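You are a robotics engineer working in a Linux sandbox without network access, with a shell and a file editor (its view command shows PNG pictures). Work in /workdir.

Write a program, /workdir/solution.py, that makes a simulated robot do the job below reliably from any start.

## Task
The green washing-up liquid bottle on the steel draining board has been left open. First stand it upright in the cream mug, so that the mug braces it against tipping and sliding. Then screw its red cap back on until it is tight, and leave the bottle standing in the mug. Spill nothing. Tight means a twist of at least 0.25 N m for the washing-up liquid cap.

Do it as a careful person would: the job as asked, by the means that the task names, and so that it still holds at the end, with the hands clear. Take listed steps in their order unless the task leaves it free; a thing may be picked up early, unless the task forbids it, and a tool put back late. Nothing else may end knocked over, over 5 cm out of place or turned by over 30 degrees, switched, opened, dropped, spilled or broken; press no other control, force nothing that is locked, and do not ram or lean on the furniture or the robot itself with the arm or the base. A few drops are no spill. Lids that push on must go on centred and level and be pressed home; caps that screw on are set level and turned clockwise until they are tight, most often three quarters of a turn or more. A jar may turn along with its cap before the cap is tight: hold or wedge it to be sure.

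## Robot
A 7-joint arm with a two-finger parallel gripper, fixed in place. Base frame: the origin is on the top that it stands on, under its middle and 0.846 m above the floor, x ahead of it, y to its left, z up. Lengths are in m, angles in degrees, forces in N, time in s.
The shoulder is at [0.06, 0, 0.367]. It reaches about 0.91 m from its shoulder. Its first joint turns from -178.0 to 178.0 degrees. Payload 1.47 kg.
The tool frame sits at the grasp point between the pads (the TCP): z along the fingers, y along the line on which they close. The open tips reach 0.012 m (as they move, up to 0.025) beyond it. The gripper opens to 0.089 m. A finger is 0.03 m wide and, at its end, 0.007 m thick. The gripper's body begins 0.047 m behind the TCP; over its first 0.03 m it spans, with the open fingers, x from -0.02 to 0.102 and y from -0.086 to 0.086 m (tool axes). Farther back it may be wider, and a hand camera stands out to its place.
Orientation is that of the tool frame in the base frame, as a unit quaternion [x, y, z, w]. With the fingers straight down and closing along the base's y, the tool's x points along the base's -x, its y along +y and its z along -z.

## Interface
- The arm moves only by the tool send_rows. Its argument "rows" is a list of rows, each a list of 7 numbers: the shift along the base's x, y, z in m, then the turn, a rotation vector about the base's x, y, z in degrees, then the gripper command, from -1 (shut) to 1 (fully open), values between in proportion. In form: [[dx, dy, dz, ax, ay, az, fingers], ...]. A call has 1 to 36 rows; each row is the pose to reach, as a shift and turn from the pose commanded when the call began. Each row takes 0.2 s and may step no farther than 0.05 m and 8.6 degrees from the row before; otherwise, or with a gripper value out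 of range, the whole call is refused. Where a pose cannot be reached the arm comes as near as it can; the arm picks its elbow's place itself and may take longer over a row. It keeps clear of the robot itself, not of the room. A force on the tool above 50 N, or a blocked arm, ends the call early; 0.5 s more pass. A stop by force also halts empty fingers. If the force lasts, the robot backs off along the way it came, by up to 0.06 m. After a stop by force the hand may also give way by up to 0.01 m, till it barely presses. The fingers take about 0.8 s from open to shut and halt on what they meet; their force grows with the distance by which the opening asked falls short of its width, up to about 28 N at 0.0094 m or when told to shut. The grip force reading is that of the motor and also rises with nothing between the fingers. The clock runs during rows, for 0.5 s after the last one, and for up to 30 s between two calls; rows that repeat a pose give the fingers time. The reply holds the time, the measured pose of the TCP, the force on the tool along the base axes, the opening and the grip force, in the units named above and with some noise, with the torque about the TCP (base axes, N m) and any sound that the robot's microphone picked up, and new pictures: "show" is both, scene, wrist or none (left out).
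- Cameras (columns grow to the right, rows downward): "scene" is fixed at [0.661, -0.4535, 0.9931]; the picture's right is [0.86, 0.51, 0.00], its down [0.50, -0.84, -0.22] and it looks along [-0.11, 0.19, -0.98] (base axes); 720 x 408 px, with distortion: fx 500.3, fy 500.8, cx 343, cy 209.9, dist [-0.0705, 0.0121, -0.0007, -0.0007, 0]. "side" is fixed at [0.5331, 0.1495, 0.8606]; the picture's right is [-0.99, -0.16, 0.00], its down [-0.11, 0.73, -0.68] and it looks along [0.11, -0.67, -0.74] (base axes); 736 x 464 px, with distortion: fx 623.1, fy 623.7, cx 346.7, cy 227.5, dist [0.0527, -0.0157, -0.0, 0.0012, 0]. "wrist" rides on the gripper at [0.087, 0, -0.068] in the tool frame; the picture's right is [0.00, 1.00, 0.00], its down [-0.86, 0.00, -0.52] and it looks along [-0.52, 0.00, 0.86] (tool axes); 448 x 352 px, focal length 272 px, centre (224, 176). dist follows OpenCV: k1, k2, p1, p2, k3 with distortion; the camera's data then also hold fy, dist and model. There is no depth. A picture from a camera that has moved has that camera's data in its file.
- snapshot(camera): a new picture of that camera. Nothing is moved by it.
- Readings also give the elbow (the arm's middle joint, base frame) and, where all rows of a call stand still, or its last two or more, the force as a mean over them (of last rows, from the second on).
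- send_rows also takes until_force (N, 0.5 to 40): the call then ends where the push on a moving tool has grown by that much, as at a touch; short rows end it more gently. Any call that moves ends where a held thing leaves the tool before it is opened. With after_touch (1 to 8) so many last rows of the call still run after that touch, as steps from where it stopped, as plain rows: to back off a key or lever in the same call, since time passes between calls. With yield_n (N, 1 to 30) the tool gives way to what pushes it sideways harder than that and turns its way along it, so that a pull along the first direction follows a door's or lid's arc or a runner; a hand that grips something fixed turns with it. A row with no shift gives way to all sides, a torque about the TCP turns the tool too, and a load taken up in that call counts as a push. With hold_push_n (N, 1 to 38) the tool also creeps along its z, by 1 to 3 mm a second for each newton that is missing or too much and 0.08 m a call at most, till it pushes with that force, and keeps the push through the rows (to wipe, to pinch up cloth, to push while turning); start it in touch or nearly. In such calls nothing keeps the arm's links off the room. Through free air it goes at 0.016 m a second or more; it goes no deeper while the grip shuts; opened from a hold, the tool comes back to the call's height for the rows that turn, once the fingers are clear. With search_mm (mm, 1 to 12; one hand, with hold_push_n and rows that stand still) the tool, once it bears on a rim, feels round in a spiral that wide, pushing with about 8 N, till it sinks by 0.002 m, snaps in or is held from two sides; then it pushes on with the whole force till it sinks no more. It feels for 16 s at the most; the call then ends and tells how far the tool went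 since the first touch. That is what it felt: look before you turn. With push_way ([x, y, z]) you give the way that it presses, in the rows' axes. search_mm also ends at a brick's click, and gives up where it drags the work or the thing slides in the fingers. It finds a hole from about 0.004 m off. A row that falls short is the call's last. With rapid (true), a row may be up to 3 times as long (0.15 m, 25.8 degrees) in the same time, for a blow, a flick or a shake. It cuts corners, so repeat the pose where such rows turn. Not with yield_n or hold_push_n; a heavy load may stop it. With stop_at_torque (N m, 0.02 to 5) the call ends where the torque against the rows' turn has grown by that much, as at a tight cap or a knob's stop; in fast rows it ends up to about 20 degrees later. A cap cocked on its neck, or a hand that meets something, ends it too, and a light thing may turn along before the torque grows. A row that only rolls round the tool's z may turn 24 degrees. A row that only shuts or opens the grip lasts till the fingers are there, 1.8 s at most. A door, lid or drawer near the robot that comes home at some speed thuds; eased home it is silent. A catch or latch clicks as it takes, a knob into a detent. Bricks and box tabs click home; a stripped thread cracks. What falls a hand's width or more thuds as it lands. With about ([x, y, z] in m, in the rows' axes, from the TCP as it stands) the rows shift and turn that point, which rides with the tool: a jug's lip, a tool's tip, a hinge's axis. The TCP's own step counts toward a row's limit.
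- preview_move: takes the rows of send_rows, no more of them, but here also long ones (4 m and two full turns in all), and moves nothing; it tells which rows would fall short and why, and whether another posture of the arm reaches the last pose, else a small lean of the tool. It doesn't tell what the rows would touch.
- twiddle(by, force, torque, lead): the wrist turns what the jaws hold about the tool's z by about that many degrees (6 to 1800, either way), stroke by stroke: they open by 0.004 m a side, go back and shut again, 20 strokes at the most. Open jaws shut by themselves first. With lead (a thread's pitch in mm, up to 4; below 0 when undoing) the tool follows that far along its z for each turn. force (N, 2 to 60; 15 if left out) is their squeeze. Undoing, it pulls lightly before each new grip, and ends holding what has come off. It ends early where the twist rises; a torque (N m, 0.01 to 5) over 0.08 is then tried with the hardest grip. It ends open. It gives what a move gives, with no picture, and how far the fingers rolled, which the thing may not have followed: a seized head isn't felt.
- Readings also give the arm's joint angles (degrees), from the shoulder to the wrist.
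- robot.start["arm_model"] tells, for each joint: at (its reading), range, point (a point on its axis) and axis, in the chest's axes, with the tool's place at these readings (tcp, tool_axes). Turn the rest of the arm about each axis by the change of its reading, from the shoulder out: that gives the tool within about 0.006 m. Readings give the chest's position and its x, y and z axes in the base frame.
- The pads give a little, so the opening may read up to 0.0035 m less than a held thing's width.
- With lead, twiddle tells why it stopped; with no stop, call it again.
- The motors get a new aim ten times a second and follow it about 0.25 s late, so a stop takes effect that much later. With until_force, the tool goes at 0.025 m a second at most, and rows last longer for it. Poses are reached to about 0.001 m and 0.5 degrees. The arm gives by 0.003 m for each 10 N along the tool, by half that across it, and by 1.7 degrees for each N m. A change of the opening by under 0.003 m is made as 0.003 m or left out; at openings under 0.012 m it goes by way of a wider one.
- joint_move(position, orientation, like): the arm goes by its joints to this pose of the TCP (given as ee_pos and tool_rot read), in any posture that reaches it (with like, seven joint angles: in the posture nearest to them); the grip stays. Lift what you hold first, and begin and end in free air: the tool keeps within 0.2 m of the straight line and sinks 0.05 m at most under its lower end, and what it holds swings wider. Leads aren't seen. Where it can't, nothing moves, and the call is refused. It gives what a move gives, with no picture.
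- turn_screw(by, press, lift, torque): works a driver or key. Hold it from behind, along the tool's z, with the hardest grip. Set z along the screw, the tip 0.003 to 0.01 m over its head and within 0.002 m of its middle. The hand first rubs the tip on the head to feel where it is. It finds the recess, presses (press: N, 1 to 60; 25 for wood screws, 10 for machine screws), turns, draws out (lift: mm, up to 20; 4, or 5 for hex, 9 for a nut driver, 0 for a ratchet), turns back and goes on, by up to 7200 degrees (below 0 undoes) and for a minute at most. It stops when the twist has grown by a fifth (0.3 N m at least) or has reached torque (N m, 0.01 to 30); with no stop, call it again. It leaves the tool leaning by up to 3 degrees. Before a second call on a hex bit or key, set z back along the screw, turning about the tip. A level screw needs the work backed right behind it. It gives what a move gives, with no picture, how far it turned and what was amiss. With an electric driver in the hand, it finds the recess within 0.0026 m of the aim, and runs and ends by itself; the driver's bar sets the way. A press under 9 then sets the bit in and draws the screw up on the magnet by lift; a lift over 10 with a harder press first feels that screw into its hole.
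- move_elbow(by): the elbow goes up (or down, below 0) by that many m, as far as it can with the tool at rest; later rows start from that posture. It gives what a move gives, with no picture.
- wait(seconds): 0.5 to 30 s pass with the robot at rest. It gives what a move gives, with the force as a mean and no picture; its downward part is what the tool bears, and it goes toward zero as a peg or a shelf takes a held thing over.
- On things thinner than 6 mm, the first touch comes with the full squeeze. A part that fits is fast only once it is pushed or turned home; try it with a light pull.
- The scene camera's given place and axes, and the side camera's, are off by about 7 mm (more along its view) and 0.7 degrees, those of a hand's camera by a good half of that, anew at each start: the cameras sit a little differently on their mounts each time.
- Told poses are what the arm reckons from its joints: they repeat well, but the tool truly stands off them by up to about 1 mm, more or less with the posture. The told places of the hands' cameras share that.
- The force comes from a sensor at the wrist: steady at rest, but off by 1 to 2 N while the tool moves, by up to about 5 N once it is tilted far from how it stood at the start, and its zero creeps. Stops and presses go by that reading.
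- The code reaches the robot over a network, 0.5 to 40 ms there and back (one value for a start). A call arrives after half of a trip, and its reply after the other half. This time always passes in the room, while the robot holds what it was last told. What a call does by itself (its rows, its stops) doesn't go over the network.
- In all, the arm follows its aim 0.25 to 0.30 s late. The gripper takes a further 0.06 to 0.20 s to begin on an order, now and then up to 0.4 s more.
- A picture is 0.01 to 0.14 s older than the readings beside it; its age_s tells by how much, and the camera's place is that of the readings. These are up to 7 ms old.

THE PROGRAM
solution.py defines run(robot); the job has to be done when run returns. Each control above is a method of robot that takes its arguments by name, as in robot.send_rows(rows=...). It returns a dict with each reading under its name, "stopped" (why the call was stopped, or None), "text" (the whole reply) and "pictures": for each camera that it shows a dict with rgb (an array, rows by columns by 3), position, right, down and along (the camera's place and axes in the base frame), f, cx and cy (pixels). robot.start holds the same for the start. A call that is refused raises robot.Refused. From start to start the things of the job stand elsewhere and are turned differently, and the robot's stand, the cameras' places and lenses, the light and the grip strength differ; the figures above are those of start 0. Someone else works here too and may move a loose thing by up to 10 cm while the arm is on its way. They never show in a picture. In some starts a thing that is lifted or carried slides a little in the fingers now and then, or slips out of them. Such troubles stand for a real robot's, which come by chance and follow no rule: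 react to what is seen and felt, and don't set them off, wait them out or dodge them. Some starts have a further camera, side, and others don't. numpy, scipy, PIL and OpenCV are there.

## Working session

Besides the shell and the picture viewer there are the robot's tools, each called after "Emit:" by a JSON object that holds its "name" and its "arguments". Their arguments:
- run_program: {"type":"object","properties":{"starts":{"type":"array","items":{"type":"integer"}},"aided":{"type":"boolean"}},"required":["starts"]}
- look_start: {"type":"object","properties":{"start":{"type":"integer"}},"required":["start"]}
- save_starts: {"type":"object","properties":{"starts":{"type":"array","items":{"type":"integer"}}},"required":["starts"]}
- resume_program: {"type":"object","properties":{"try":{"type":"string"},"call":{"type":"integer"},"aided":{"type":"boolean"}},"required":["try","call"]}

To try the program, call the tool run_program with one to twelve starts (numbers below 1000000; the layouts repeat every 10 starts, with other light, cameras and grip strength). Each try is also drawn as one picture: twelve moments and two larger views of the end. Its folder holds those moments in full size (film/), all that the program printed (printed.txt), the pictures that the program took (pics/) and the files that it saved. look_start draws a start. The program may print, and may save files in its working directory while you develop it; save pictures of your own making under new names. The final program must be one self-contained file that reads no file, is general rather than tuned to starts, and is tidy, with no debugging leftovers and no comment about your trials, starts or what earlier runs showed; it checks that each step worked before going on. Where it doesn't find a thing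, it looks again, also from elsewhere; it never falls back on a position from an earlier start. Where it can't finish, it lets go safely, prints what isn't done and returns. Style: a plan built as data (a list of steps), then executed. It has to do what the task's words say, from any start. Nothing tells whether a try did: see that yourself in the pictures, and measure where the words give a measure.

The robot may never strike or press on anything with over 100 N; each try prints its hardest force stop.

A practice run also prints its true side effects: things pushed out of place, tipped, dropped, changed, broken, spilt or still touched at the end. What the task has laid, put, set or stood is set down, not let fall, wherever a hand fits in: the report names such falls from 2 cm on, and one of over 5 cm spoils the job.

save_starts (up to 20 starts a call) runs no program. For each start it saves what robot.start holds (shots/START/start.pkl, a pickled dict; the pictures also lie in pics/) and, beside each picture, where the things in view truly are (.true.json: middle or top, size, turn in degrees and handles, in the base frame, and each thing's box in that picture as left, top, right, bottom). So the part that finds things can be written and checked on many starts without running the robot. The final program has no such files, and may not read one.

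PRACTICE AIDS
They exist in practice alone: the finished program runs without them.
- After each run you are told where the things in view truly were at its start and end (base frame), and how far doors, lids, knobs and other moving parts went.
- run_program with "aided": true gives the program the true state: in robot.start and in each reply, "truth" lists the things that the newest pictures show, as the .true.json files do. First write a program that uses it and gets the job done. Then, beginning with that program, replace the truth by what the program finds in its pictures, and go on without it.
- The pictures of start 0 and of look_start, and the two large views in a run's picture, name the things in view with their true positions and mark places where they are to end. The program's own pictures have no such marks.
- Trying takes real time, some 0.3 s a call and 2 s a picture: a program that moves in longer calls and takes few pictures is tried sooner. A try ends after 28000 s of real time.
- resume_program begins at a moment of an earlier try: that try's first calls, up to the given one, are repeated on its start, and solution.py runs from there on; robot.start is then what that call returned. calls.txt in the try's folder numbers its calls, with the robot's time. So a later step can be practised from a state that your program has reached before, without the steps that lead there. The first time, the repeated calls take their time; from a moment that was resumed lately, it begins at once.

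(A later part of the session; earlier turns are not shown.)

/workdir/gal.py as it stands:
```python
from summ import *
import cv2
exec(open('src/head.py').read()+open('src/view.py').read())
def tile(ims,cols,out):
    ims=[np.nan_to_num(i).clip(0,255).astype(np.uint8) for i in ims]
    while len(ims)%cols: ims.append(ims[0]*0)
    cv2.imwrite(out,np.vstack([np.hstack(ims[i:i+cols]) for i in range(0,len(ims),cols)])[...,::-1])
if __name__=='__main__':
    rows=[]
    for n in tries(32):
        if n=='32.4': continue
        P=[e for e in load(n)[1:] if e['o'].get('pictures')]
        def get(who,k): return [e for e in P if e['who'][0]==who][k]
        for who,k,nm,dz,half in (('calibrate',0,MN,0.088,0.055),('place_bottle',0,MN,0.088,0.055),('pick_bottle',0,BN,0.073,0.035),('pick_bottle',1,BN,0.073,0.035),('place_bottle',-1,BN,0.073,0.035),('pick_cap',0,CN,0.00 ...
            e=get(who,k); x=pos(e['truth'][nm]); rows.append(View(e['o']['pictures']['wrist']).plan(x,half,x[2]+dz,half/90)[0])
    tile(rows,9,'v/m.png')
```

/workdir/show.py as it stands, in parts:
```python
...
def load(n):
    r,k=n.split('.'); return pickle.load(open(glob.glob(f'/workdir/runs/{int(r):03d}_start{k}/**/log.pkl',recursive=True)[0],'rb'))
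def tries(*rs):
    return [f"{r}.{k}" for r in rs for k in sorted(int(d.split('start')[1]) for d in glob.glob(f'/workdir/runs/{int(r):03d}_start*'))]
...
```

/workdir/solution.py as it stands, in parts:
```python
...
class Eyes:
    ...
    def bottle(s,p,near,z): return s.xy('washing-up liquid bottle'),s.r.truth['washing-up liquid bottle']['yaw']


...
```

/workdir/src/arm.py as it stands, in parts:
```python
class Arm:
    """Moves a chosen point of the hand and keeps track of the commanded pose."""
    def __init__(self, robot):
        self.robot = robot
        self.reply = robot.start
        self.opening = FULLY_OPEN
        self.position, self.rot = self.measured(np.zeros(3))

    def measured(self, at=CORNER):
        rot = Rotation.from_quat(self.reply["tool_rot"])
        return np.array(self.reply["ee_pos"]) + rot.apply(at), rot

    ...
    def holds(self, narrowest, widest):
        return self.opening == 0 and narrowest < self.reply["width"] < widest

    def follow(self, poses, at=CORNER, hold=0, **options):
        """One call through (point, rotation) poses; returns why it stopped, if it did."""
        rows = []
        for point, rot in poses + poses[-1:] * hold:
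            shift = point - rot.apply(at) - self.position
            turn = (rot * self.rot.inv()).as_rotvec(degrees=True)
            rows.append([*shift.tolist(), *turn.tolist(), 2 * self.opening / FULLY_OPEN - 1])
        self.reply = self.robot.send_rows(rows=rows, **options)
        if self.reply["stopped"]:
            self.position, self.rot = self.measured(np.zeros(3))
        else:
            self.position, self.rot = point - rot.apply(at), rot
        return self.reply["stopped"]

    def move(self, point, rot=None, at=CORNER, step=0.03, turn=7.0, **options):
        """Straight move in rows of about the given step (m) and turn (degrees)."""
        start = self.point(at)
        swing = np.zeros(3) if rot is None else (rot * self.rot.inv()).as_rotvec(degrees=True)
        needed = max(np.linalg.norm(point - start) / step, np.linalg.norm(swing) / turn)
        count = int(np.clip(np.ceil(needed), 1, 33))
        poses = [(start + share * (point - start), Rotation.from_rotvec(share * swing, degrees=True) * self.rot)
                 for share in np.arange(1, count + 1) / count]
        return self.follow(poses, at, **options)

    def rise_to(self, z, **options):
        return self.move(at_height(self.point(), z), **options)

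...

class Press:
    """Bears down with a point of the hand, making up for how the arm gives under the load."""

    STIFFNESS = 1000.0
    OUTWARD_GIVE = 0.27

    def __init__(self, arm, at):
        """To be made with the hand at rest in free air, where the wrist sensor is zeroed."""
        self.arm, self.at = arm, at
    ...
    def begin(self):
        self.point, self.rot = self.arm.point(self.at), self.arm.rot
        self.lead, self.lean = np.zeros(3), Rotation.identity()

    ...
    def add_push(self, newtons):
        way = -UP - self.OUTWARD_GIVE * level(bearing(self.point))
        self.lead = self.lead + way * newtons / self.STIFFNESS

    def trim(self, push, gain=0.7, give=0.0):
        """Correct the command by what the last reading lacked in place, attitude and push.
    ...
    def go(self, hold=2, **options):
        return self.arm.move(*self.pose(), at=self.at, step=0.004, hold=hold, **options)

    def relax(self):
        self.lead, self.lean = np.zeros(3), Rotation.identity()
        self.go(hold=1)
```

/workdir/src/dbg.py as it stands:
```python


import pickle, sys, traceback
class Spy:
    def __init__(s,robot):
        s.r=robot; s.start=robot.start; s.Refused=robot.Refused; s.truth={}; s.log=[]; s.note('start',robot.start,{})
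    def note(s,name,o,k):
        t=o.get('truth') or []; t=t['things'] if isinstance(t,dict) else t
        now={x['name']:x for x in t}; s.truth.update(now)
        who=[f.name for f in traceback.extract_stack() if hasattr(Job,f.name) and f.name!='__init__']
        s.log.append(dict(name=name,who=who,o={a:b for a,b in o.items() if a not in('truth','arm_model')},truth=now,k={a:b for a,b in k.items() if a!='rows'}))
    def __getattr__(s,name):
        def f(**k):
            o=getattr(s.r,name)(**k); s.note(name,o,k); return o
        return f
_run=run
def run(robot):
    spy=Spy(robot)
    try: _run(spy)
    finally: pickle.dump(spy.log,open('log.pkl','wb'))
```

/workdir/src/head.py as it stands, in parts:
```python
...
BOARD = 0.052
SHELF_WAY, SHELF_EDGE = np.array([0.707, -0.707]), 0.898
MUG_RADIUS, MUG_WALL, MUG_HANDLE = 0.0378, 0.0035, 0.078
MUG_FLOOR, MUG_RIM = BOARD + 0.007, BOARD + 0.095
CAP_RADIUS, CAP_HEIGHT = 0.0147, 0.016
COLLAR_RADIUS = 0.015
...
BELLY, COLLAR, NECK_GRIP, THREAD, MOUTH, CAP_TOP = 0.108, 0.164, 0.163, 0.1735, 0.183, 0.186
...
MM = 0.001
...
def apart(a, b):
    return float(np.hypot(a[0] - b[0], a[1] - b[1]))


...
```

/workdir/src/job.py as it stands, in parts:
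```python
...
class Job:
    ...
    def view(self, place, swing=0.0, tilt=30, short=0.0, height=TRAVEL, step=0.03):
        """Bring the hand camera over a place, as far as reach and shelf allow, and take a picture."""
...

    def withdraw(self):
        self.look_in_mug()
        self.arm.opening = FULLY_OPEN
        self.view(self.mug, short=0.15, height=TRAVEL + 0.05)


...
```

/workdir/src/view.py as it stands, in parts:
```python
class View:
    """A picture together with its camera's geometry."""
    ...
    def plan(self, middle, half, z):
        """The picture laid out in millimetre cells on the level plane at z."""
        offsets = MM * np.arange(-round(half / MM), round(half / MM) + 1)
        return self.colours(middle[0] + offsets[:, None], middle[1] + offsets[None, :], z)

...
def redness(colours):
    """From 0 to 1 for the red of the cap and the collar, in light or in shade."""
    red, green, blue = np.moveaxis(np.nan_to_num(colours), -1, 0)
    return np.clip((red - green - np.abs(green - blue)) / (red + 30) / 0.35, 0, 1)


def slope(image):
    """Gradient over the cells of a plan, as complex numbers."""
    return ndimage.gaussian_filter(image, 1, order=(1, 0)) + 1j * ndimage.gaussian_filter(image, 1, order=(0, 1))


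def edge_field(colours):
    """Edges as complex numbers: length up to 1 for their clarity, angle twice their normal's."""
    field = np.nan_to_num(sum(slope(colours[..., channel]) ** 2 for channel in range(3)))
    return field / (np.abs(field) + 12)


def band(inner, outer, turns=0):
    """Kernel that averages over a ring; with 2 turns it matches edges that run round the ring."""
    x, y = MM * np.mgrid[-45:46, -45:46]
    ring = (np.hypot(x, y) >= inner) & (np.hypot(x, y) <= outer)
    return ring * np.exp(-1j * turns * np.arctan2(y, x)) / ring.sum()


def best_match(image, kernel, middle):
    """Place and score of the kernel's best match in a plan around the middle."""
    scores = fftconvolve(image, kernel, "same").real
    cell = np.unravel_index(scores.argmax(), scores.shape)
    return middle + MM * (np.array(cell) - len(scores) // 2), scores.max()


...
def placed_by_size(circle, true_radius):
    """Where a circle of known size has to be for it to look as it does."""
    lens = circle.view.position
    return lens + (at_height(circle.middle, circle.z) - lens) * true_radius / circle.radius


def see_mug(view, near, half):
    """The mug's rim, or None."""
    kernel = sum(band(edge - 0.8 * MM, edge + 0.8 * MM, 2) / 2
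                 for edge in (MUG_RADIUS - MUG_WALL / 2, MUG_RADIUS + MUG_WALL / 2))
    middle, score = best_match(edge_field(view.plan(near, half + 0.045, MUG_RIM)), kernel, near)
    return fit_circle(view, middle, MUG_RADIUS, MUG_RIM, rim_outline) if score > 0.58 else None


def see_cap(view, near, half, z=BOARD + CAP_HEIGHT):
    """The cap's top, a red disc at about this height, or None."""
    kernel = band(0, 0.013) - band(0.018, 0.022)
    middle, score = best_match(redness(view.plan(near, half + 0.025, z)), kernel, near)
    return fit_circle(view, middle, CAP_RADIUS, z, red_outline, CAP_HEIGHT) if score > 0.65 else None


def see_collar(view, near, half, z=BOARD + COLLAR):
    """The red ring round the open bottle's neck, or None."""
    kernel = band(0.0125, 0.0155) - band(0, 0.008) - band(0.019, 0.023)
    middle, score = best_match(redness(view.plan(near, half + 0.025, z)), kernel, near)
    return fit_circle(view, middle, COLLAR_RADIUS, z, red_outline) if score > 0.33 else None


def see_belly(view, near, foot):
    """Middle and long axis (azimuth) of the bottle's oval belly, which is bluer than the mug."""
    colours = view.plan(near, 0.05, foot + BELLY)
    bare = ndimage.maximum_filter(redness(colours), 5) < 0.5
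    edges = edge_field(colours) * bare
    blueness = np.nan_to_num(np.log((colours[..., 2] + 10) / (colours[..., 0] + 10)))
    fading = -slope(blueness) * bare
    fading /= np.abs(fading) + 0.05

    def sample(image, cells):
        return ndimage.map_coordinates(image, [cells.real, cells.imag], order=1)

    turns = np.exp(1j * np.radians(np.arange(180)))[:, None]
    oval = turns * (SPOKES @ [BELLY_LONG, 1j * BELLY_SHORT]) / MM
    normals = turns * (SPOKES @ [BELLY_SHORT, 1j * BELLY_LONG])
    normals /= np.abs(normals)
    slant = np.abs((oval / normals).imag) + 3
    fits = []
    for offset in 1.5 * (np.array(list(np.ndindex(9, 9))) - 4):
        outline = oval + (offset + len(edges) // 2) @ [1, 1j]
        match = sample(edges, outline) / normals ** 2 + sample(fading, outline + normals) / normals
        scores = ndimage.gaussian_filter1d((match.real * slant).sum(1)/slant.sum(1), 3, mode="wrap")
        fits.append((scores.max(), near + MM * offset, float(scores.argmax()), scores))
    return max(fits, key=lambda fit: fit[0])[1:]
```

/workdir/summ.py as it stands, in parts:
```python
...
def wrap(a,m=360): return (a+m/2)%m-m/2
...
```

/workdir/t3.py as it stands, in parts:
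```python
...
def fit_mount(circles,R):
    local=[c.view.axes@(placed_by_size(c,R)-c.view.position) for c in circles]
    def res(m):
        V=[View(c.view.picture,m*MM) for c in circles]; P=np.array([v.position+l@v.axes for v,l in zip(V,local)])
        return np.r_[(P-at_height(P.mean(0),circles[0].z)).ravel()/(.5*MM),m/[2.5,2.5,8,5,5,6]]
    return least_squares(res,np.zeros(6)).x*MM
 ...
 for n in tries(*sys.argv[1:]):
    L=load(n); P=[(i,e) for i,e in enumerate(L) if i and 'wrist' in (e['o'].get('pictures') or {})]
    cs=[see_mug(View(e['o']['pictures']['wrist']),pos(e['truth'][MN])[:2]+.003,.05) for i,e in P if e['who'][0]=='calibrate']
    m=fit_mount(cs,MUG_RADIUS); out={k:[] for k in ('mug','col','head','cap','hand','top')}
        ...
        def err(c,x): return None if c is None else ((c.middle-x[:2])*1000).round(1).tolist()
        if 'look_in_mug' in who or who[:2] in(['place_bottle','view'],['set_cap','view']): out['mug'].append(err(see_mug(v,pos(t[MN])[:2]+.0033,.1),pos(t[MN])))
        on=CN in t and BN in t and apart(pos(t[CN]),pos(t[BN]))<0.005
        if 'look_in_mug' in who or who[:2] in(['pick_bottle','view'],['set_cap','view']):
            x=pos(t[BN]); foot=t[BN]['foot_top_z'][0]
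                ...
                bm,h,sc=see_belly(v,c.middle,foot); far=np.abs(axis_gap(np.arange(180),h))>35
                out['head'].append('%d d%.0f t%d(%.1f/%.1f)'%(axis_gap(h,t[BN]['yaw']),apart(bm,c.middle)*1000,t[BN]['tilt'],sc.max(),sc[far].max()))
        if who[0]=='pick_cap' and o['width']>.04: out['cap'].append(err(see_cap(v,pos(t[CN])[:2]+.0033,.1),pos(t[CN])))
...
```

```bash
cd /workdir && python3 - <<'E'
p='/workdir/src/view.py'; s=open(p).read()
s=s.replace('''    def sample(image, cells):
        return ndimage.map_coordinates(image, [cells.real, cells.imag], order=1)

''','')
s=s.replace('''def band(''','''def sample(image, cells):
    """Values of a plan at cells given as complex offsets from its middle."""
    middle = len(image) // 2
    return ndimage.map_coordinates(image, [cells.real + middle, cells.imag + middle], order=1)


def band(''')
s=s.replace("outline = oval + (offset + len(edges) // 2) @ [1, 1j]","outline = oval + offset @ [1, 1j]")
s+='''def see_handle(view, mug):
    """Azimuth of the mug's handle: a yellowish bar with two straight edges."""
    colours = view.plan(mug, 0.08, HANDLE_TOP)
    yellowness = np.nan_to_num(np.log((colours[..., 1] + 10) / (colours[..., 2] + 10)))
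    edges, fading = edge_field(colours), -slope(yellowness)
    fading /= np.abs(fading) + 0.01
    turns = np.exp(1j * np.radians(np.arange(360)))[:, None]
    scores = 0
    for normals in (1j * turns, -1j * turns):
        side = turns * np.arange(46, 66) + normals * HANDLE_WIDTH / 2 / MM
        scores += (sample(edges, side) / normals ** 2 + sample(fading, side) / normals).real.mean(1)
    return float(scores.argmax()), scores


'''
open(p,'w').write(s)
p='/workdir/src/head.py'; s=open(p).read()
s=s.replace("MUG_RADIUS, MUG_WALL, MUG_HANDLE = 0.0378, 0.0035, 0.078","MUG_RADIUS, MUG_WALL = 0.0378, 0.0035").replace("CAP_RADIUS,","HANDLE_REACH, HANDLE_WIDTH, HANDLE_TOP = 0.077, 0.013, BOARD + 0.08\nCAP_RADIUS,")
open(p,'w').write(s)
E
cat > t5.py <<'E'
from t3 import *
KM=sum(band(e-.8*MM,e+.8*MM,2)/2 for e in (MUG_RADIUS-MUG_WALL/2,MUG_RADIUS+MUG_WALL/2)); KB=band(0.0125, 0.0155) - band(0, 0.008) - band(0.019, 0.023)
for n in tries(*sys.argv[1:]):
    L=load(n); P=[(i,e) for i,e in enumerate(L) if i and 'wrist' in (e['o'].get('pictures') or {})]
    cs=[see_mug(View(e['o']['pictures']['wrist']),pos(e['truth'][MN])[:2]+.003,.05) for i,e in P if e['who'][0]=='calibrate']
    m=fit_mount(cs,MUG_RADIUS); out={k:[] for k in ('mug','handle','col')}
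    for i,e in P:
        o=e['o']; t=e['truth']; v=View(o['pictures']['wrist'],m); who=e['who']
        if who[0] in('place_bottle','withdraw','line_up') and MN in t:
            x=pos(t[MN])[:2]; q,s=best_match(edge_field(v.plan(x,.055,MUG_RIM)),KM,x); out['mug'].append('%s %.2f e%.0f'%(who[0][:2],s,apart(q,x)*1e3))
        if who[0]=='calibrate' or 'look_in_mug' in who and who[0]!='screw_cap':
            h,sc=see_handle(v,pos(t[MN])[:2]); far=np.abs(wrap(np.arange(360)-h))>20; out['handle'].append('%d(%.1f/%.1f)'%(wrap(h-t[MN]['yaw']),sc.max(),sc[far].max()))
        if who[0]=='pick_bottle' and .03<o['width']<.05:
            x=pos(t[BN])[:2]; q,s=best_match(redness(v.plan(x,.04,BOARD+COLLAR)),KB,x); out['col'].append('%.2f e%.1f'%(s,apart(see_collar(v,x,.02).middle,x)*1e3))
    print(n)
    for k,v in out.items(): print('  ',k,str(v).replace("'",''))
E
python3 t5.py 32
```

```text
32.0
   mug [pl 0.96 e1, pl 0.23 e6, pl 0.82 e1, li 0.85 e1, li 0.83 e1, wi 0.68 e1, wi 0.61 e1]
   handle [1(2.1/1.0), 2(2.1/0.3), 1(1.7/0.8), 1(1.8/0.9), 1(1.7/1.0), 1(1.9/0.9), -45(2.4/1.8)]
   col [0.64 e0.2]
32.1
   mug [pl 0.96 e1, pl 0.25 e20, pl 0.84 e1, li 0.86 e1, li 0.87 e1, wi 0.81 e1, wi 0.68 e2]
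   handle [2(2.7/0.7), 0(2.0/0.5), 0(2.6/0.6), 1(2.7/0.7), 1(2.8/0.5), 1(2.6/0.7), 0(2.6/1.7)]
   col [0.63 e0.3]
32.2
   mug [pl 0.96 e1, pl 0.40 e2, pl 0.84 e1, li 0.87 e1, li 0.84 e2, wi 0.74 e2, wi 0.67 e1]
   handle [1(2.6/1.7), 1(1.6/0.9), 1(2.5/1.7), 1(2.6/1.9), 1(2.6/1.8), 1(2.6/1.8), -6(2.2/1.5)]
   col [0.44 e1.7]
32.3
   mug [pl 0.97 e1, pl 0.21 e21, pl 0.83 e0, li 0.87 e0, li 0.88 e0, wi 0.81 e1, wi 0.69 e1]
   handle [0(2.4/0.8), 0(2.7/0.4), -1(2.4/0.6), 0(2.3/0.7), -1(2.3/0.7), -1(2.2/0.7), 3(1.7/0.8)]
   col [0.75 e0.3]
32.4
   mug [pl 0.88 e1, pl 0.27 e7]
   handle [-1(2.8/0.8), 0(2.5/0.5), -1(3.0/0.8)]
   col [0.69 e1.1]
32.5
   mug [pl 0.97 e1, pl 0.45 e0, pl 0.85 e1, li 0.87 e1, li 0.83 e1, li 0.87 e1, li 0.85 e1, li 0.84 e1, li 0.84 e1]
   handle [-1(2.5/0.8), -2(2.2/0.7), 0(2.8/0.9), -1(2.6/1.4), -1(2.5/1.5), -1(2.7/1.5), -1(2.7/1.4), -1(2.7/1.4), 0(2.6/1.4), 0(2.7/1.3)]
   col [0.38 e2.1, 0.79 e1.4, 0.40 e1.8]
32.6
   mug [pl 0.97 e1, pl 0.26 e15, pl 0.85 e1, li 0.84 e1, li 0.87 e0, wi 0.85 e1, wi 0.64 e2]
   handle [0(2.2/0.7), 1(1.5/0.2), 1(2.5/0.9), 1(2.7/0.7), 0(2.4/0.8), 1(2.5/0.9), -1(2.3/2.0)]
   col [0.73 e0.8]
32.7
   mug [pl 0.93 e1, pl 0.27 e14, pl 0.89 e1]
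   handle [2(2.4/0.9), 0(2.0/0.3), 1(2.7/0.8), 1(2.2/0.9)]
   col [0.66 e1.1]
32.8
   mug [pl 0.92 e2, pl 0.42 e3, pl 0.82 e3, li 0.88 e2, li 0.83 e2, li 0.84 e2, wi 0.78 e3, wi 0.70 e3]
   handle [1(3.0/1.1), 2(1.8/0.6), 1(3.0/1.1), 1(2.9/0.7), 1(2.9/0.6), 1(2.9/0.8), 1(2.9/0.6), 0(2.8/2.0)]
   col [0.37 e3.0]
32.9
   mug [pl 0.97 e2, pl 0.47 e0, pl 0.85 e1, li 0.87 e0, li 0.87 e1, wi 0.70 e2, wi 0.68 e0]
   handle [-1(2.4/0.8), -1(1.9/0.4), -1(2.5/0.8), -1(2.4/0.7), -1(2.4/0.9), -1(2.4/0.8), 0(2.4/1.6)]
   col [0.57 e0.7]
```

```bash
cd /workdir && cp -r src src_aided && cat > src/head.py <<'E'
"""Stand the washing-up liquid bottle in the mug and screw its cap on tight."""
from collections import Counter, namedtuple

import cv2
import numpy as np
from scipy import ndimage
from scipy.optimize import least_squares
from scipy.signal import fftconvolve
from scipy.spatial.transform import Rotation

MM = 0.001
UP = np.array([0.0, 0.0, 1.0])

# The draining board, and the front edge of the shelf above it (m, base frame).
BOARD = 0.052
BOARD_MIDDLE, BOARD_HALF = np.array([0.72, -0.32]), 0.32
SHELF_WAY, SHELF_EDGE = np.array([0.707, -0.707, 0.0]), 0.898

# Sizes of the things.
MUG_RADIUS, MUG_WALL = 0.0378, 0.0035
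MUG_FLOOR, MUG_RIM = BOARD + 0.007, BOARD + 0.095
HANDLE_REACH, HANDLE_WIDTH, HANDLE_TOP = 0.077, 0.013, BOARD + 0.08
CAP_RADIUS, CAP_HEIGHT = 0.0147, 0.016
COLLAR_RADIUS = 0.015
BELLY_LONG, BELLY_SHORT, FOOT_LONG = 0.0313, 0.0193, 0.022

# Heights on the bottle, above its foot.
BELLY, COLLAR, NECK_GRIP, THREAD, MOUTH, CAP_TOP = 0.108, 0.164, 0.163, 0.1735, 0.183, 0.186

# The robot. The fingertips' lower corner and side edge, and the lens, are in the tool frame.
SHOULDER = np.array([0.06, 0.0, 0.367])
TCP = np.zeros(3)
CORNER = np.array([-0.0145, 0.0, 0.0255])
EDGE = np.array([0.0, -0.0045, 0.0255])
LENS = np.array([0.087, 0.0, -0.068])
FULLY_OPEN = 0.089
TRAVEL = MUG_FLOOR + CAP_TOP + 0.02
ASIDE = np.array([0.66, 0.03])

# Twist (N m) that the wrist has to feel before the cap counts as tight.
TIGHT = 0.30

SPOKES = np.array([(np.cos(angle), np.sin(angle)) for angle in np.radians(range(0, 360, 4))])
SPOKE_PITCH = 0.1 * MM

Circle = namedtuple("Circle", "middle radius z view")


class Failed(Exception):
    """A step's check has shown that it did not work."""


# ---------------------------------------------------------------- geometry

def level(azimuth):
    return np.array([np.cos(np.radians(azimuth)), np.sin(np.radians(azimuth)), 0.0])


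def about(axis, degrees):
    return Rotation.from_rotvec(np.asarray(axis) / np.linalg.norm(axis) * degrees, degrees=True)


def at_height(place, z):
    return np.array([place[0], place[1], z])


def apart(a, b):
    return float(np.hypot(a[0] - b[0], a[1] - b[1]))


def bearing(place):
    """Azimuth of a place as seen from the shoulder."""
    return float(np.degrees(np.arctan2(place[1] - SHOULDER[1], place[0] - SHOULDER[0])))


def axis_gap(a, b):
    """Smallest turn that takes the undirected axis b to a."""
    return (a - b + 90) % 180 - 90


def attitude(azimuth, tilt):
    """Fingers down and leaning out along the azimuth, the hand camera on top."""
    return about(UP, azimuth) * about([0, 1, 0], -tilt) * about([1, 0, 0], 180)


def reachable(point, rot, at=CORNER):
    """Whether the wrist stays within the stretch of the upper arm and forearm."""
    x, y, z = rot.inv().apply(SHOULDER - point) + at
    return np.hypot(np.hypot(x, y) - 0.076, z + 0.246) < 0.625


def within_reach(point, rot, at=CORNER):
    """The point, drawn in towards the robot as far as its reach demands."""
    while not reachable(point, rot, at):
        point = point - 0.005 * level(bearing(point))
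    return point


def least_tilt(point, swing):
    """The least tilt at which the hand reaches a point with this swing to either side."""
    return next((tilt for tilt in (30, 38, 45, 52) if reachable(point, attitude(bearing(point) + swing, tilt))), 60)


def widest_swing(point, tilt, limit):
    return max((swing for swing in range(limit + 1) if reachable(point, attitude(bearing(point) + swing, tilt))),
               default=0)


def clear_of_shelf(point, margin, way=SHELF_WAY):
    """The point, drawn back against a way until it lies the margin in front of the shelf."""
    excess = max(0.0, point @ SHELF_WAY - SHELF_EDGE + margin)
    return point - way * excess / max(0.7, way @ SHELF_WAY)


def hand_outline():
    """Points on the half-open fingers, the gripper's body and the camera (tool frame)."""
    boxes = [((-0.016, 0.016), 0.035, (-0.01, 0.026)), ((-0.02, 0.02), 0.07, (-0.075, -0.01)),
             ((-0.042, 0.042), 0.06, (-0.28, -0.075)), ((0.04, 0.125), 0.025, (-0.12, -0.055))]
    return np.array([(x, y, z) for xs, half, zs in boxes for x in np.linspace(*xs, 4)
                     for y in np.linspace(-half, half, 7) for z in np.linspace(*zs, 7)])


def clearance(points, posts):
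    """Least gap between points and upright posts, each given as (place, radius, top)."""
    return min(np.maximum(np.linalg.norm(points[:, :2] - place, axis=1) - radius, points[:, 2] - top).min()
               for place, radius, top in posts)


# ---------------------------------------------------------------- seeing

E
python3 - <<'E'
p='/workdir/src/view.py'; s=open(p).read()
s=s.replace("score > 0.33","score > 0.27").replace("score > 0.58","score > 0.56")
s=s.replace("(match.real * slant).sum(1)/slant.sum(1)","(match.real * slant).sum(1)").replace("float(scores.argmax()), scores))","float(scores.argmax())))").replace("return float(scores.argmax()), scores","return float(scores.argmax())")
s+='''def fit_mount(rims):
    """The hand camera's mounting error that makes several sightings of the mug's rim agree."""
    usual = np.array([0.0025, 0.0025, 0.008, 0.005, 0.005, 0.006])
    sightings = [rim.view.axes @ (placed_by_size(rim, MUG_RADIUS) - rim.view.position) for rim in rims]

    def misfit(error):
        views = [View(rim.view.picture, error * usual) for rim in rims]
        places = np.array([view.position + seen @ view.axes for view, seen in zip(views, sightings)])
        return np.append((places - at_height(places.mean(0), MUG_RIM)) / (0.5 * MM), error)

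    fit = least_squares(misfit, np.zeros(6))
    if np.abs(fit.fun).max() > 5:
        raise Failed("the views of the mug disagree")
    return fit.x * usual


# ---------------------------------------------------------------- moving

'''
open(p,'w').write(s)

p='/workdir/src/arm.py'; s=open(p).read()
s=s.replace("np.zeros(3))\n\n    def measured","TCP)\n\n    def measured")
a=s.index("    def follow"); b=s.index("    def move(")
s=s[:a]+'''    def follow(self, poses, at=CORNER, hold=0, **options):
        """One call through (point, rotation) poses; returns whether a stop that was asked for ended it."""
        rows = []
        for point, rot in poses + poses[-1:] * hold:
            shift = point - rot.apply(at) - self.position
            turn = (rot * self.rot.inv()).as_rotvec(degrees=True)
            rows.append([*shift.tolist(), *turn.tolist(), 2 * self.opening / FULLY_OPEN - 1])
        self.reply = self.robot.send_rows(rows=rows, **options)
        stopped = self.reply["stopped"]
        self.position, self.rot = self.measured(TCP) if stopped else (point - rot.apply(at), rot)
        if stopped and "asked" not in stopped:
            raise Failed(stopped)
        if not stopped and "out of reach" in self.reply["text"]:
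            raise Failed("a pose was out of reach")
        return bool(stopped)

'''+s[b:]
a=s.index("    def rise_to"); b=s.index("class Press")
s=s[:a]+'''    def home_in(self, point, rot=None, at=CORNER, **options):
        """Move, then take out what the arm's own reading still lacks."""
        self.move(point, rot, at, hold=1, **options)
        self.move(2 * point - self.measured(at)[0], at=at, hold=2)

    def rise_to(self, z, step=0.02, **options):
        if self.point()[2] < z - MM:
            self.move(within_reach(at_height(self.point(), z), self.rot), step=step, **options)

    def feel_down(self, z, at=CORNER, force=2.0, step=0.001):
        """Lower towards a height until something is touched; returns whether it was."""
        return self.move(at_height(self.point(at), z), at=at, step=step, until_force=force)

    def grip(self, opening):
        self.opening = opening
        self.move(self.point(), hold=2)

    def straighten(self):
        """Bring the elbow back up if it has drifted to one side; the tool stays where it is."""
        joints = self.reply["joint angles"]
        if abs(joints[2]) > 25 and joints[1] > 12:
            self.reply = self.robot.move_elbow(by=0.1)

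    def wound_up(self):
        joints = np.abs(self.reply["joint angles"])
        return joints[2] > 70 or joints[4] > 90 or joints[6] > 90

    def unwind(self):
        """Go aside and take up a posture with the elbow up and the wrist mid-range."""
        place, azimuth = at_height(ASIDE, 0.35) - 0.05 * level(bearing(ASIDE)), bearing(ASIDE)
        rot = attitude(azimuth, 20)
        self.move(within_reach(place, self.rot, TCP), at=TCP)
        self.reply = self.robot.joint_move(position=place.tolist(), orientation=rot.as_quat().tolist(),
                                           like=[azimuth, 5, 0, 115, 0, 40, 0])
        self.position, self.rot = self.measured(TCP) if self.reply["stopped"] else (place, rot)


'''+s[b:]
open(p,'w').write(s)
E
python3 - <<'E'
from show import *
L=load('32.7')
for i in (38,39,44): print(L[i]['o']['text'][:700],'\n',L[i]['o']['stopped'])
print(L[2]['o']['text'][:900])
E
```

```text
t: 83.0
ee_pos: [0.6307, -0.2717, 0.2944]
tool_rot: [0.966, 0.011, 0.257, -0.001]
ft_force: [-0.3, 0.3, 0.0]
wrist_torque: [-0.03, -0.04, 0.0]
width: 0.0456
grip_force: 0.1
joint angles: [-61.5, 76.7, 101.2, 65.1, 95.1, -75.9, -175.4]
elbow: [0.24, -0.2241, 0.4441]
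out of reach, approached as far as the arm can: row 5 (row 5: joint 7 at its end (1 is at the shoulder); short by 0.008 m and 8.0 degrees)
joints allow a turn about the tool's z of: [360.0, 0.0]
chest position: [0.0001, 0.0001, 0.3671]
chest axes: [[1.0, -0.0001, 0.0], [0.0001, 1.0, 0.0], [0.0, 0.0, 1.0]] 
 None
t: 84.7
ee_pos: [0.6311, -0.271, 0.2623]
tool_rot: [0.967, 0.012, 0.256, -0.002]
ft_force: [0.1, 0.5, -0.1]
mean force: [0.0, 0.42, -0.08]
wrist_torque: [-0.08, 0.0, -0.04]
width: 0.0456
grip_force: 0.0
joint angles: [-63.5, 79.0, 99.1, 69.9, 93.8, -72.7, -173.2]
elbow: [0.2341, -0.2331, 0.4309]
joints allow a turn about the tool's z of: [360.0, 0.0]
chest position: [0.0001, 0.0001, 0.3671]
chest axes: [[1.0, 0.0, 0.0], [0.0, 1.0, 0.0], [0.0, 0.0, 1.0]] 
 None
t: 93.4
ee_pos: [0.6343, -0.2727, 0.2607]
tool_rot: [0.752, -0.605, 0.208, 0.159]
ft_force: [1.9, 0.7, 5.3]
wrist_torque: [-0.08, -0.54, 0.06]
width: 0.0291
grip_force: 27.6
joint angles: [-26.0, 75.0, 70.2, 28.3, 84.9, -87.0, -102.1]
elbow: [0.3399, -0.0818, 0.426]
out of reach, approached as far as the arm can: row 4 (row 4: the arm is stretched; short by 0.005 m and 5.0 degrees)
joints allow a turn about the tool's z of: [280.0, -70.0]
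chest position: [0.0001, 0.0001, 0.3671]
chest axes: [[1.0, 0.0, 0.0001], [0.0, 1.0, 0.0], [-0.0001, 0.0, 1.0]] 
 None
t: 7.1
ee_pos: [0.4678, -0.1906, 0.3768]
tool_rot: [0.962, -0.211, 0.17, 0.036]
ft_force: [0.1, 0.5, 0.4]
wrist_torque: [-0.07, 0.03, -0.02]
width: 0.0887
grip_force: 0.1
joint angles: [-26.9, -19.4, 1.6, 135.0, 1.2, 44.5, -1.3]
elbow: [0.018, 0.0228, 0.6609]
chest position: [0.0001, 0.0001, 0.3671]
chest axes: [[1.0, 0.0, 0.0], [0.0, 1.0, 0.0], [0.0, 0.0, 1.0]]
```

```bash
cd /workdir && python3 - <<'E'
p='/workdir/src/arm.py'; s=open(p).read()
s=s.replace('''if not stopped and "out of reach" in self.reply["text"]:''','''if "out of reach" in self.reply["text"] and apart(self.measured(TCP)[0], self.position) > 0.003:''')
open(p,'w').write(s)
E
cat > src/job.py <<'E'
# ---------------------------------------------------------------- the job

Load = namedtuple("Load", "name tilt height standoff widths home")
NO_LOAD = Load(None, 30, TRAVEL, 0.0, None, None)


class Job:
    """The steps of the job, and what is known so far about the things."""

    STROKE = 84.0
    NECK_WIDTHS = (0.010, 0.028)
    CAP_WIDTHS = (0.026, 0.033)
    VANTAGES = [(0, 0), (0.06, -0.1), (0.08, 0.1), (-0.08, -0.1), (-0.04, 0.14)]

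    def __init__(self, robot):
        self.robot, self.arm = robot, Arm(robot)
        self.load, self.mount = NO_LOAD, np.zeros(6)
        self.mug = self.handle = self.first_handle = self.cap = None
        self.bottle = self.belly = self.heading = self.cap_top = self.press = None

    # Looking

    def wrist_view(self):
        return View(self.arm.reply["pictures"]["wrist"], self.mount)

    def view(self, place, swing=0.0, short=0.0, lift=0.0):
        """Aim the hand camera at a place from above, as far as reach and shelf allow."""
        arm, load, azimuth = self.arm, self.load, bearing(place) + swing
        rot = attitude(azimuth, load.tilt)
        short += load.standoff + 0.0025 * (load.tilt - 30)
        lens = at_height(place, load.height + lift + rot.apply(LENS - CORNER)[2]) - short * level(azimuth)
        arm.rise_to(load.height)
        arm.straighten()
        if load is NO_LOAD:
            arm.opening = FULLY_OPEN
            if arm.wound_up():
                arm.unwind()
        arm.move(within_reach(clear_of_shelf(lens, 0.06), rot, LENS), rot, LENS,
                 step=0.03 if load is NO_LOAD else 0.02, hold=2, show="wrist")
        return self.wrist_view()

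    def leads(self, see, last_seen):
        """Places where a thing may be: where it last was, then what wider views suggest."""
        if last_seen is not None:
            yield last_seen
        self.view(ASIDE)
        circle = see(View(self.robot.snapshot(camera="scene")["pictures"]["scene"]), BOARD_MIDDLE, BOARD_HALF)
        if circle:
            yield circle.middle
        for vantage in BOARD_MIDDLE + self.VANTAGES:
            circle = see(self.view(vantage, lift=0.34 - self.load.height), vantage, 0.25)
            if circle:
                yield circle.middle

    def find(self, name, see, last_seen, **pose):
        """A sighting of a thing from right above it."""
        for place in self.leads(see, last_seen):
            for _ in range(3):
                circle = see(self.view(place, **pose), place, 0.13)
                if not circle:
                    break
                if apart(circle.middle, place) < 0.02:
                    return circle
                place = circle.middle
        raise Failed(f"the {name} is nowhere to be seen")

    def look_at_bottle(self):
        collar = self.find("bottle", see_collar, self.bottle)
        self.bottle = collar.middle
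        self.belly, self.heading = see_belly(collar.view, self.bottle, BOARD)

    def look_in_mug(self, capped, swing=0.0):
        """Measure the mug and the bottle in it; returns the view."""
        rim = self.find("mug", see_mug, self.mug, swing=swing)
        self.mug, view = rim.middle, rim.view
        if capped:
            top = see_cap(view, self.mug, 0.04, MUG_FLOOR + CAP_TOP)
        else:
            top = see_collar(view, self.mug, 0.04, MUG_FLOOR + COLLAR)
        if not top:
            raise Failed(f"no {'capped' if capped else 'open'} bottle stands in the mug")
        self.bottle = top.middle
        self.belly, self.heading = see_belly(view, self.bottle, MUG_FLOOR)
        self.handle = see_handle(view, self.mug)
        self.cap_top = placed_by_size(top, CAP_RADIUS)[2] if capped else None
        return view

    # Handling

    def work_tilt(self):
        return least_tilt(at_height(self.mug, TRAVEL), self.STROKE / 2)

    def take(self, name, tilt, height, standoff, widths):
        """Note what the fingers have just shut on, and where it came from."""
        self.load = Load(name, tilt, height, standoff, widths, (self.arm.point(), self.arm.rot))
        self.check_load()

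    def check_load(self):
        if not self.arm.holds(*self.load.widths):
            raise Failed(f"the {self.load.name} is not in the hand")

    def release(self):
        self.load = NO_LOAD
        self.arm.grip(0.046)

    def grip_neck(self, azimuth, tilt):
        arm, grip = self.arm, at_height(self.bottle, BOARD + NECK_GRIP)
        arm.opening = 0.046
        arm.move(clear_of_shelf(at_height(grip, TRAVEL - 0.015), 0.06, level(azimuth)), attitude(azimuth, tilt))
        arm.move(grip, step=0.012, hold=2, show="wrist")
        collar = see_collar(self.wrist_view(), self.bottle, 0.02)
        if not collar or apart(collar.middle, grip) > 0.005:
            raise Failed("the bottle is not between the fingers")
        arm.grip(0)

    def grip_cap(self, azimuth):
        """Take hold of the cap where it sits on the bottle."""
        arm = self.arm
        arm.opening = 0.046
        arm.move(at_height(self.bottle, TRAVEL), attitude(azimuth, self.work_tilt()))
        arm.move(at_height(self.bottle, self.cap_top - 0.013), step=0.01, hold=2)
        self.press = Press(arm, CORNER)
        arm.grip(0)
        if not arm.holds(*self.CAP_WIDTHS):
            raise Failed("the cap is not between the fingers")

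    def plan_cap_grip(self):
        """Azimuth, tilt and fingertip place for the cap that best keep clear of mug and bottle."""
        posts = [(self.mug, MUG_RADIUS + MUG_WALL / 2, MUG_RIM), (self.bottle, BELLY_LONG, MUG_FLOOR + MOUTH)]
        posts += [(self.mug + reach * level(self.handle)[:2], HANDLE_WIDTH, HANDLE_TOP + 0.005)
                  for reach in (0.05, HANDLE_REACH - HANDLE_WIDTH)]
        outline, over_mug, options = hand_outline() - CORNER, at_height(self.mug, TRAVEL), []
        for tilt, behind in ((self.work_tilt(), 0.001), (15, 0.005), (0, 0.009)):
            if tilt < 30 and widest_swing(over_mug, tilt, 90) < self.STROKE / 2:
                continue
            limit = widest_swing(at_height(self.cap, TRAVEL), tilt, 70)
            for swing in range(-limit, limit + 1):
                azimuth = bearing(self.cap) + swing
                grip = at_height(self.cap, BOARD + 0.003) - behind * level(azimuth)
                gap = clearance(grip + attitude(azimuth, tilt).apply(outline), posts)
                cost = 0.1 * abs(swing) + (self.work_tilt() - tilt) + 4000 * max(0.0, 0.018 - gap)
                options.append((cost, azimuth, tilt, behind))
        return min(options)[1:]

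    def let_go(self):
        """After a failure: put a carried thing back where it came from, and lift the hand clear."""
        arm, load = self.arm, self.load
        if load is not NO_LOAD and arm.holds(*load.widths):
            home, rot = load.home
            if apart(home, arm.point()) > 0.01:
                arm.rise_to(load.height)
                arm.move(within_reach(clear_of_shelf(at_height(home, load.height), 0.11), rot), rot, step=0.02)
                arm.move(at_height(arm.point(), home[2] + 0.025), step=0.005, until_force=3.0)
                arm.move(at_height(home, arm.point()[2]), step=0.015)
            arm.feel_down(home[2] - 0.002, step=0.002)
        self.load = NO_LOAD
        if arm.holds(0.005, FULLY_OPEN):
            self.release()
        arm.rise_to(TRAVEL, step=0.01)

    # Steps

    def survey(self):
        view = View(self.robot.start["pictures"]["scene"])
        circles = [see(view, BOARD_MIDDLE, BOARD_HALF) for see in (see_mug, see_collar, see_cap)]
        self.mug, self.bottle, self.cap = (circle and circle.middle for circle in circles)

    def calibrate(self):
        rims = []
        for pose in (dict(swing=55), dict(short=0.05, lift=0.05), dict(swing=-55)):
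            rims.append(self.find("mug", see_mug, self.mug, **pose))
            self.mug = rims[-1].middle
        self.mount = fit_mount(rims)

    def turn_bottle(self):
        """Turn the bottle where it stands until the fingers can reach the flat sides of its neck."""
        for _ in range(4):
            self.look_at_bottle()
            ahead, tilt = bearing(self.bottle), self.bottle_tilt()
            limit = widest_swing(at_height(self.bottle, TRAVEL - 0.015), tilt, 62)
            wanted = axis_gap(self.heading, ahead)
            if abs(wanted) <= limit:
                return
            side = np.sign(wanted)
            self.grip_neck(ahead + side * limit, tilt)
            self.arm.move(self.arm.point(), attitude(ahead - side * min(limit, (abs(wanted) - limit) / 2), tilt), turn=5)
            self.release()
        raise Failed("the bottle does not turn")

    def bottle_tilt(self):
        return max(least_tilt(at_height(self.bottle, TRAVEL), 28), least_tilt(at_height(self.mug, self.CARRY), 0))

    CARRY = MUG_RIM + NECK_GRIP + 0.025

    def pick_bottle(self):
        arm, ahead, tilt = self.arm, bearing(self.bottle), self.bottle_tilt()
        self.grip_neck(ahead + axis_gap(self.heading, ahead), tilt)
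        self.take("bottle", tilt, self.CARRY, 0.05, self.NECK_WIDTHS)
        arm.rise_to(BOARD + NECK_GRIP + 0.025, step=0.008, hold=2)
        self.check_load()
        arm.move(clear_of_shelf(arm.point(), 0.11), step=0.015)

    def place_bottle(self):
        arm = self.arm
        self.mug = self.find("mug", see_mug, self.mug).middle
        arm.move(at_height(self.mug, self.CARRY), step=0.02, hold=1)
        self.check_load()
        arm.feel_down(MUG_FLOOR + NECK_GRIP - 0.01, force=3.0, step=0.005)
        if arm.point()[2] > MUG_FLOOR + NECK_GRIP + 0.018:
            raise Failed("the bottle did not reach the mug's floor")
        self.release()
        self.bottle = self.mug
        self.look_in_mug(capped=False)
        self.first_handle = self.handle

    def pick_cap(self):
        arm = self.arm
        self.cap = self.find("cap", see_cap, self.cap).middle
        azimuth, tilt, behind = self.plan_cap_grip()
        rot, behind = attitude(azimuth, tilt), behind * level(azimuth)
        arm.opening = 0.046
        arm.move(at_height(self.cap, TRAVEL) - behind, rot)
        arm.move(at_height(self.cap, BOARD + 0.035) - behind, hold=2, show="wrist")
        disc = see_cap(self.wrist_view(), self.cap, 0.03)
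        if not disc or apart(disc.middle, self.cap) > 0.01:
            raise Failed("the cap is not under the hand")
        arm.move(at_height(disc.middle, BOARD + 0.003) - behind, step=0.008, hold=1)
        arm.grip(0)
        self.take("cap", tilt, TRAVEL, 0.01, self.CAP_WIDTHS)
        arm.rise_to(TRAVEL)
        self.check_load()

    def held_cap(self, view):
        """The middle of the held cap's lower rim, in the tool frame."""
        corner, rot = self.arm.measured()
        disc = see_cap(view, corner[:2], 0.012, corner[2] + 0.013)
        if not disc:
            raise Failed("the cap is not to be seen in the hand")
        return CORNER + rot.inv().apply(placed_by_size(disc, SHADED_CAP_RADIUS) - CAP_HEIGHT * UP - corner)

    def set_cap(self):
        """Lower the cap over the neck; where it lands on the mouth instead, try a little aside."""
        arm = self.arm
        for along, across in ((0, 0), (2, 0), (-2, 0), (4, 0), (-4, 0), (0, 3), (0, -3)):
            hold = self.held_cap(self.look_in_mug(capped=False, swing=self.STROKE / 2))
            aim = at_height(self.bottle, MUG_FLOOR + MOUTH + 0.006)
            aim += MM * (along * level(self.heading) + across * level(self.heading + 90))
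            arm.home_in(aim, at=hold, step=0.012)
            self.check_load()
            self.press = Press(arm, hold)
            if arm.feel_down(MUG_FLOOR + THREAD - 0.008, hold) and arm.point(hold)[2] < MUG_FLOOR + THREAD + 0.005:
                self.load = NO_LOAD
                return
        raise Failed("the cap does not go over the neck")

    def screw_cap(self):
        """Turn the cap stroke by stroke under a light push, until the bottle turns along."""
        arm = self.arm
        for _ in range(8):
            if not arm.holds(*self.CAP_WIDTHS):
                self.grip_cap(bearing(self.bottle) + self.STROKE / 2)
            press, before = self.press, self.heading
            press.begin()
            press.trim(14, gain=0)
            press.go()
            for _ in range(2):
                press.trim(14, give=0.7)
                press.rot = about(UP, -self.STROKE / 2) * press.rot
                press.go()
            press.point[2] = arm.measured(press.at)[0][2] + 0.0005
            press.relax()
            self.release()
            self.look_in_mug(capped=True)
            if axis_gap(before - self.STROKE / 2, self.heading) > 0 and self.cap_top < MUG_FLOOR + CAP_TOP + 0.003:
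                return
        raise Failed("the cap does not seat")

    def stand_bottle(self, wanted):
        """Lift the bottle a little by its cap and set it in the mug's middle with this heading."""
        arm = self.arm
        for _ in range(4):
            self.look_in_mug(capped=True)
            goal = self.mug - 0.001 * level(wanted)[:2]
            turn = axis_gap(wanted, self.heading)
            if abs(turn) < 8 and apart(goal, self.bottle) < 0.002:
                return
            self.grip_cap(bearing(self.mug) - turn / 2)
            z = arm.point()[2]
            arm.rise_to(z + 0.004, hold=2)
            arm.move(at_height(goal, z + 0.004), about(UP, turn) * arm.rot, step=0.004, hold=1)
            arm.feel_down(z - 0.004)
            self.release()
        raise Failed("the bottle does not stand as it should")

    def line_up(self):
        self.stand_bottle(bearing(self.mug) + 35)

    def tighten(self):
        """Bear down on the cap, wedge the bottle against the mug's wall and twist the cap home."""
        arm = self.arm
        azimuth = bearing(self.mug) + axis_gap(self.heading, bearing(self.mug))
        inward = -level(azimuth)
        heel = at_height(self.bottle, MUG_FLOOR) + FOOT_LONG * inward
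        rot = attitude(azimuth, self.work_tilt()) * about([0, 0, 1], -90)
        arm.opening = 0
        arm.move(at_height(self.bottle, TRAVEL + 0.005), rot, EDGE, turn=8)
        arm.straighten()
        arm.move(at_height(self.bottle, MUG_FLOOR + CAP_TOP + 0.006), rot, EDGE, step=0.01, hold=2)
        press = Press(arm, EDGE)
        if not arm.feel_down(MUG_FLOOR + CAP_TOP - 0.008, EDGE):
            raise Failed("the cap is not under the fingertips")
        press.point[2] = arm.point(EDGE)[2]
        press.trim(10, gain=0)
        press.go()
        press.trim(15)
        press.point += 0.012 * inward
        axis = CAP_TOP * UP + 0.012 * inward
        press.go()
        for push in (26, 28):
            press.trim(push)
            press.go()
        for turn in [22] + [4] * 7:
            press.trim(28)
            swing = about(UP, -turn)
            press.point, press.rot, axis = heel + swing.apply(press.point - heel), swing * press.rot, swing.apply(axis)
            press.go()
            twist = press.load()[1][2]
            if twist > 0.085:
                break
        press.trim(28)
        poses = []
        for more, turn in ((5, 0), (4, 0), (0, 0), (0, 24), (0, 24), (0, 0), (-5, 0), (-5, 0)):
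            press.add_push(more)
            press.rot = about(axis, -turn) * press.rot
            poses.append(press.pose())
        tight = arm.follow(poses, EDGE, rapid=True, stop_at_torque=float(max(0.1, TIGHT - twist)))
        print("burst", round(twist, 3), (arm.reply["stopped"] or "")[:40])
        if not tight:
            press.relax()
        arm.move(arm.point(EDGE) - at_height(axis, 0), at=EDGE, step=0.003)
        arm.move(at_height(arm.point(EDGE), TRAVEL + 0.005), at=EDGE, step=0.004)
        if not tight:
            raise Failed("the wrist did not feel the full twist")

    def withdraw(self):
        self.look_in_mug(capped=True)
        if apart(self.bottle, self.belly) > 0.004 or apart(self.bottle, self.mug) > 0.018:
            self.stand_bottle(self.heading)
        self.view(ASIDE, lift=0.05)


Step = namedtuple("Step", "aim action tries resume_at")

PLAN = [
    Step("look for the bottle, the mug and the cap", Job.survey, 1, Job.survey),
    Step("calibrate the hand camera on the mug's rim", Job.calibrate, 3, Job.calibrate),
    Step("turn the bottle to suit the hand", Job.turn_bottle, 4, Job.turn_bottle),
    Step("pick up the bottle", Job.pick_bottle, 5, Job.turn_bottle),
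    Step("stand the bottle in the mug", Job.place_bottle, 4, Job.turn_bottle),
    Step("pick up the cap", Job.pick_cap, 6, Job.pick_cap),
    Step("set the cap on the neck", Job.set_cap, 3, Job.pick_cap),
    Step("screw the cap down", Job.screw_cap, 2, Job.pick_cap),
    Step("line the bottle up in the mug", Job.line_up, 3, Job.line_up),
    Step("tighten the cap", Job.tighten, 2, Job.line_up),
    Step("leave the bottle upright and take the hand away", Job.withdraw, 2, Job.withdraw),
]


def run(robot):
    job, failures, index = Job(robot), Counter(), 0
    while index < len(PLAN):
        step = PLAN[index]
        try:
            step.action(job)
            index += 1
        except (Failed, robot.Refused) as reason:
            print(f"Could not {step.aim}: {reason}")
            try:
                job.let_go()
            except (Failed, robot.Refused) as reason:
                print(f"Could not let go as planned: {reason}")
            failures[index] += 1
            if failures[index] >= step.tries:
                print("Not done: " + "; ".join(left.aim for left in PLAN[index:]))
                return
            index = [other.action for other in PLAN].index(step.resume_at)
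    print("The bottle stands in the mug with its cap tight.")
E
sed -i 's/^COLLAR_RADIUS = 0.015/SHADED_CAP_RADIUS = 0.01445\nCOLLAR_RADIUS = 0.015/' src/head.py
cat > build.sh <<'E'
cd /workdir; cat src/head.py src/view.py src/arm.py src/job.py > solution.py; [ "$1" = final ] || cat src/dbg.py >> solution.py; python3 -m pyflakes solution.py 2>/dev/null; python3 -c "import ast;ast.parse(open('solution.py').read())"; wc -l solution.py
E
sh build.sh
```

```text
858 solution.py
```

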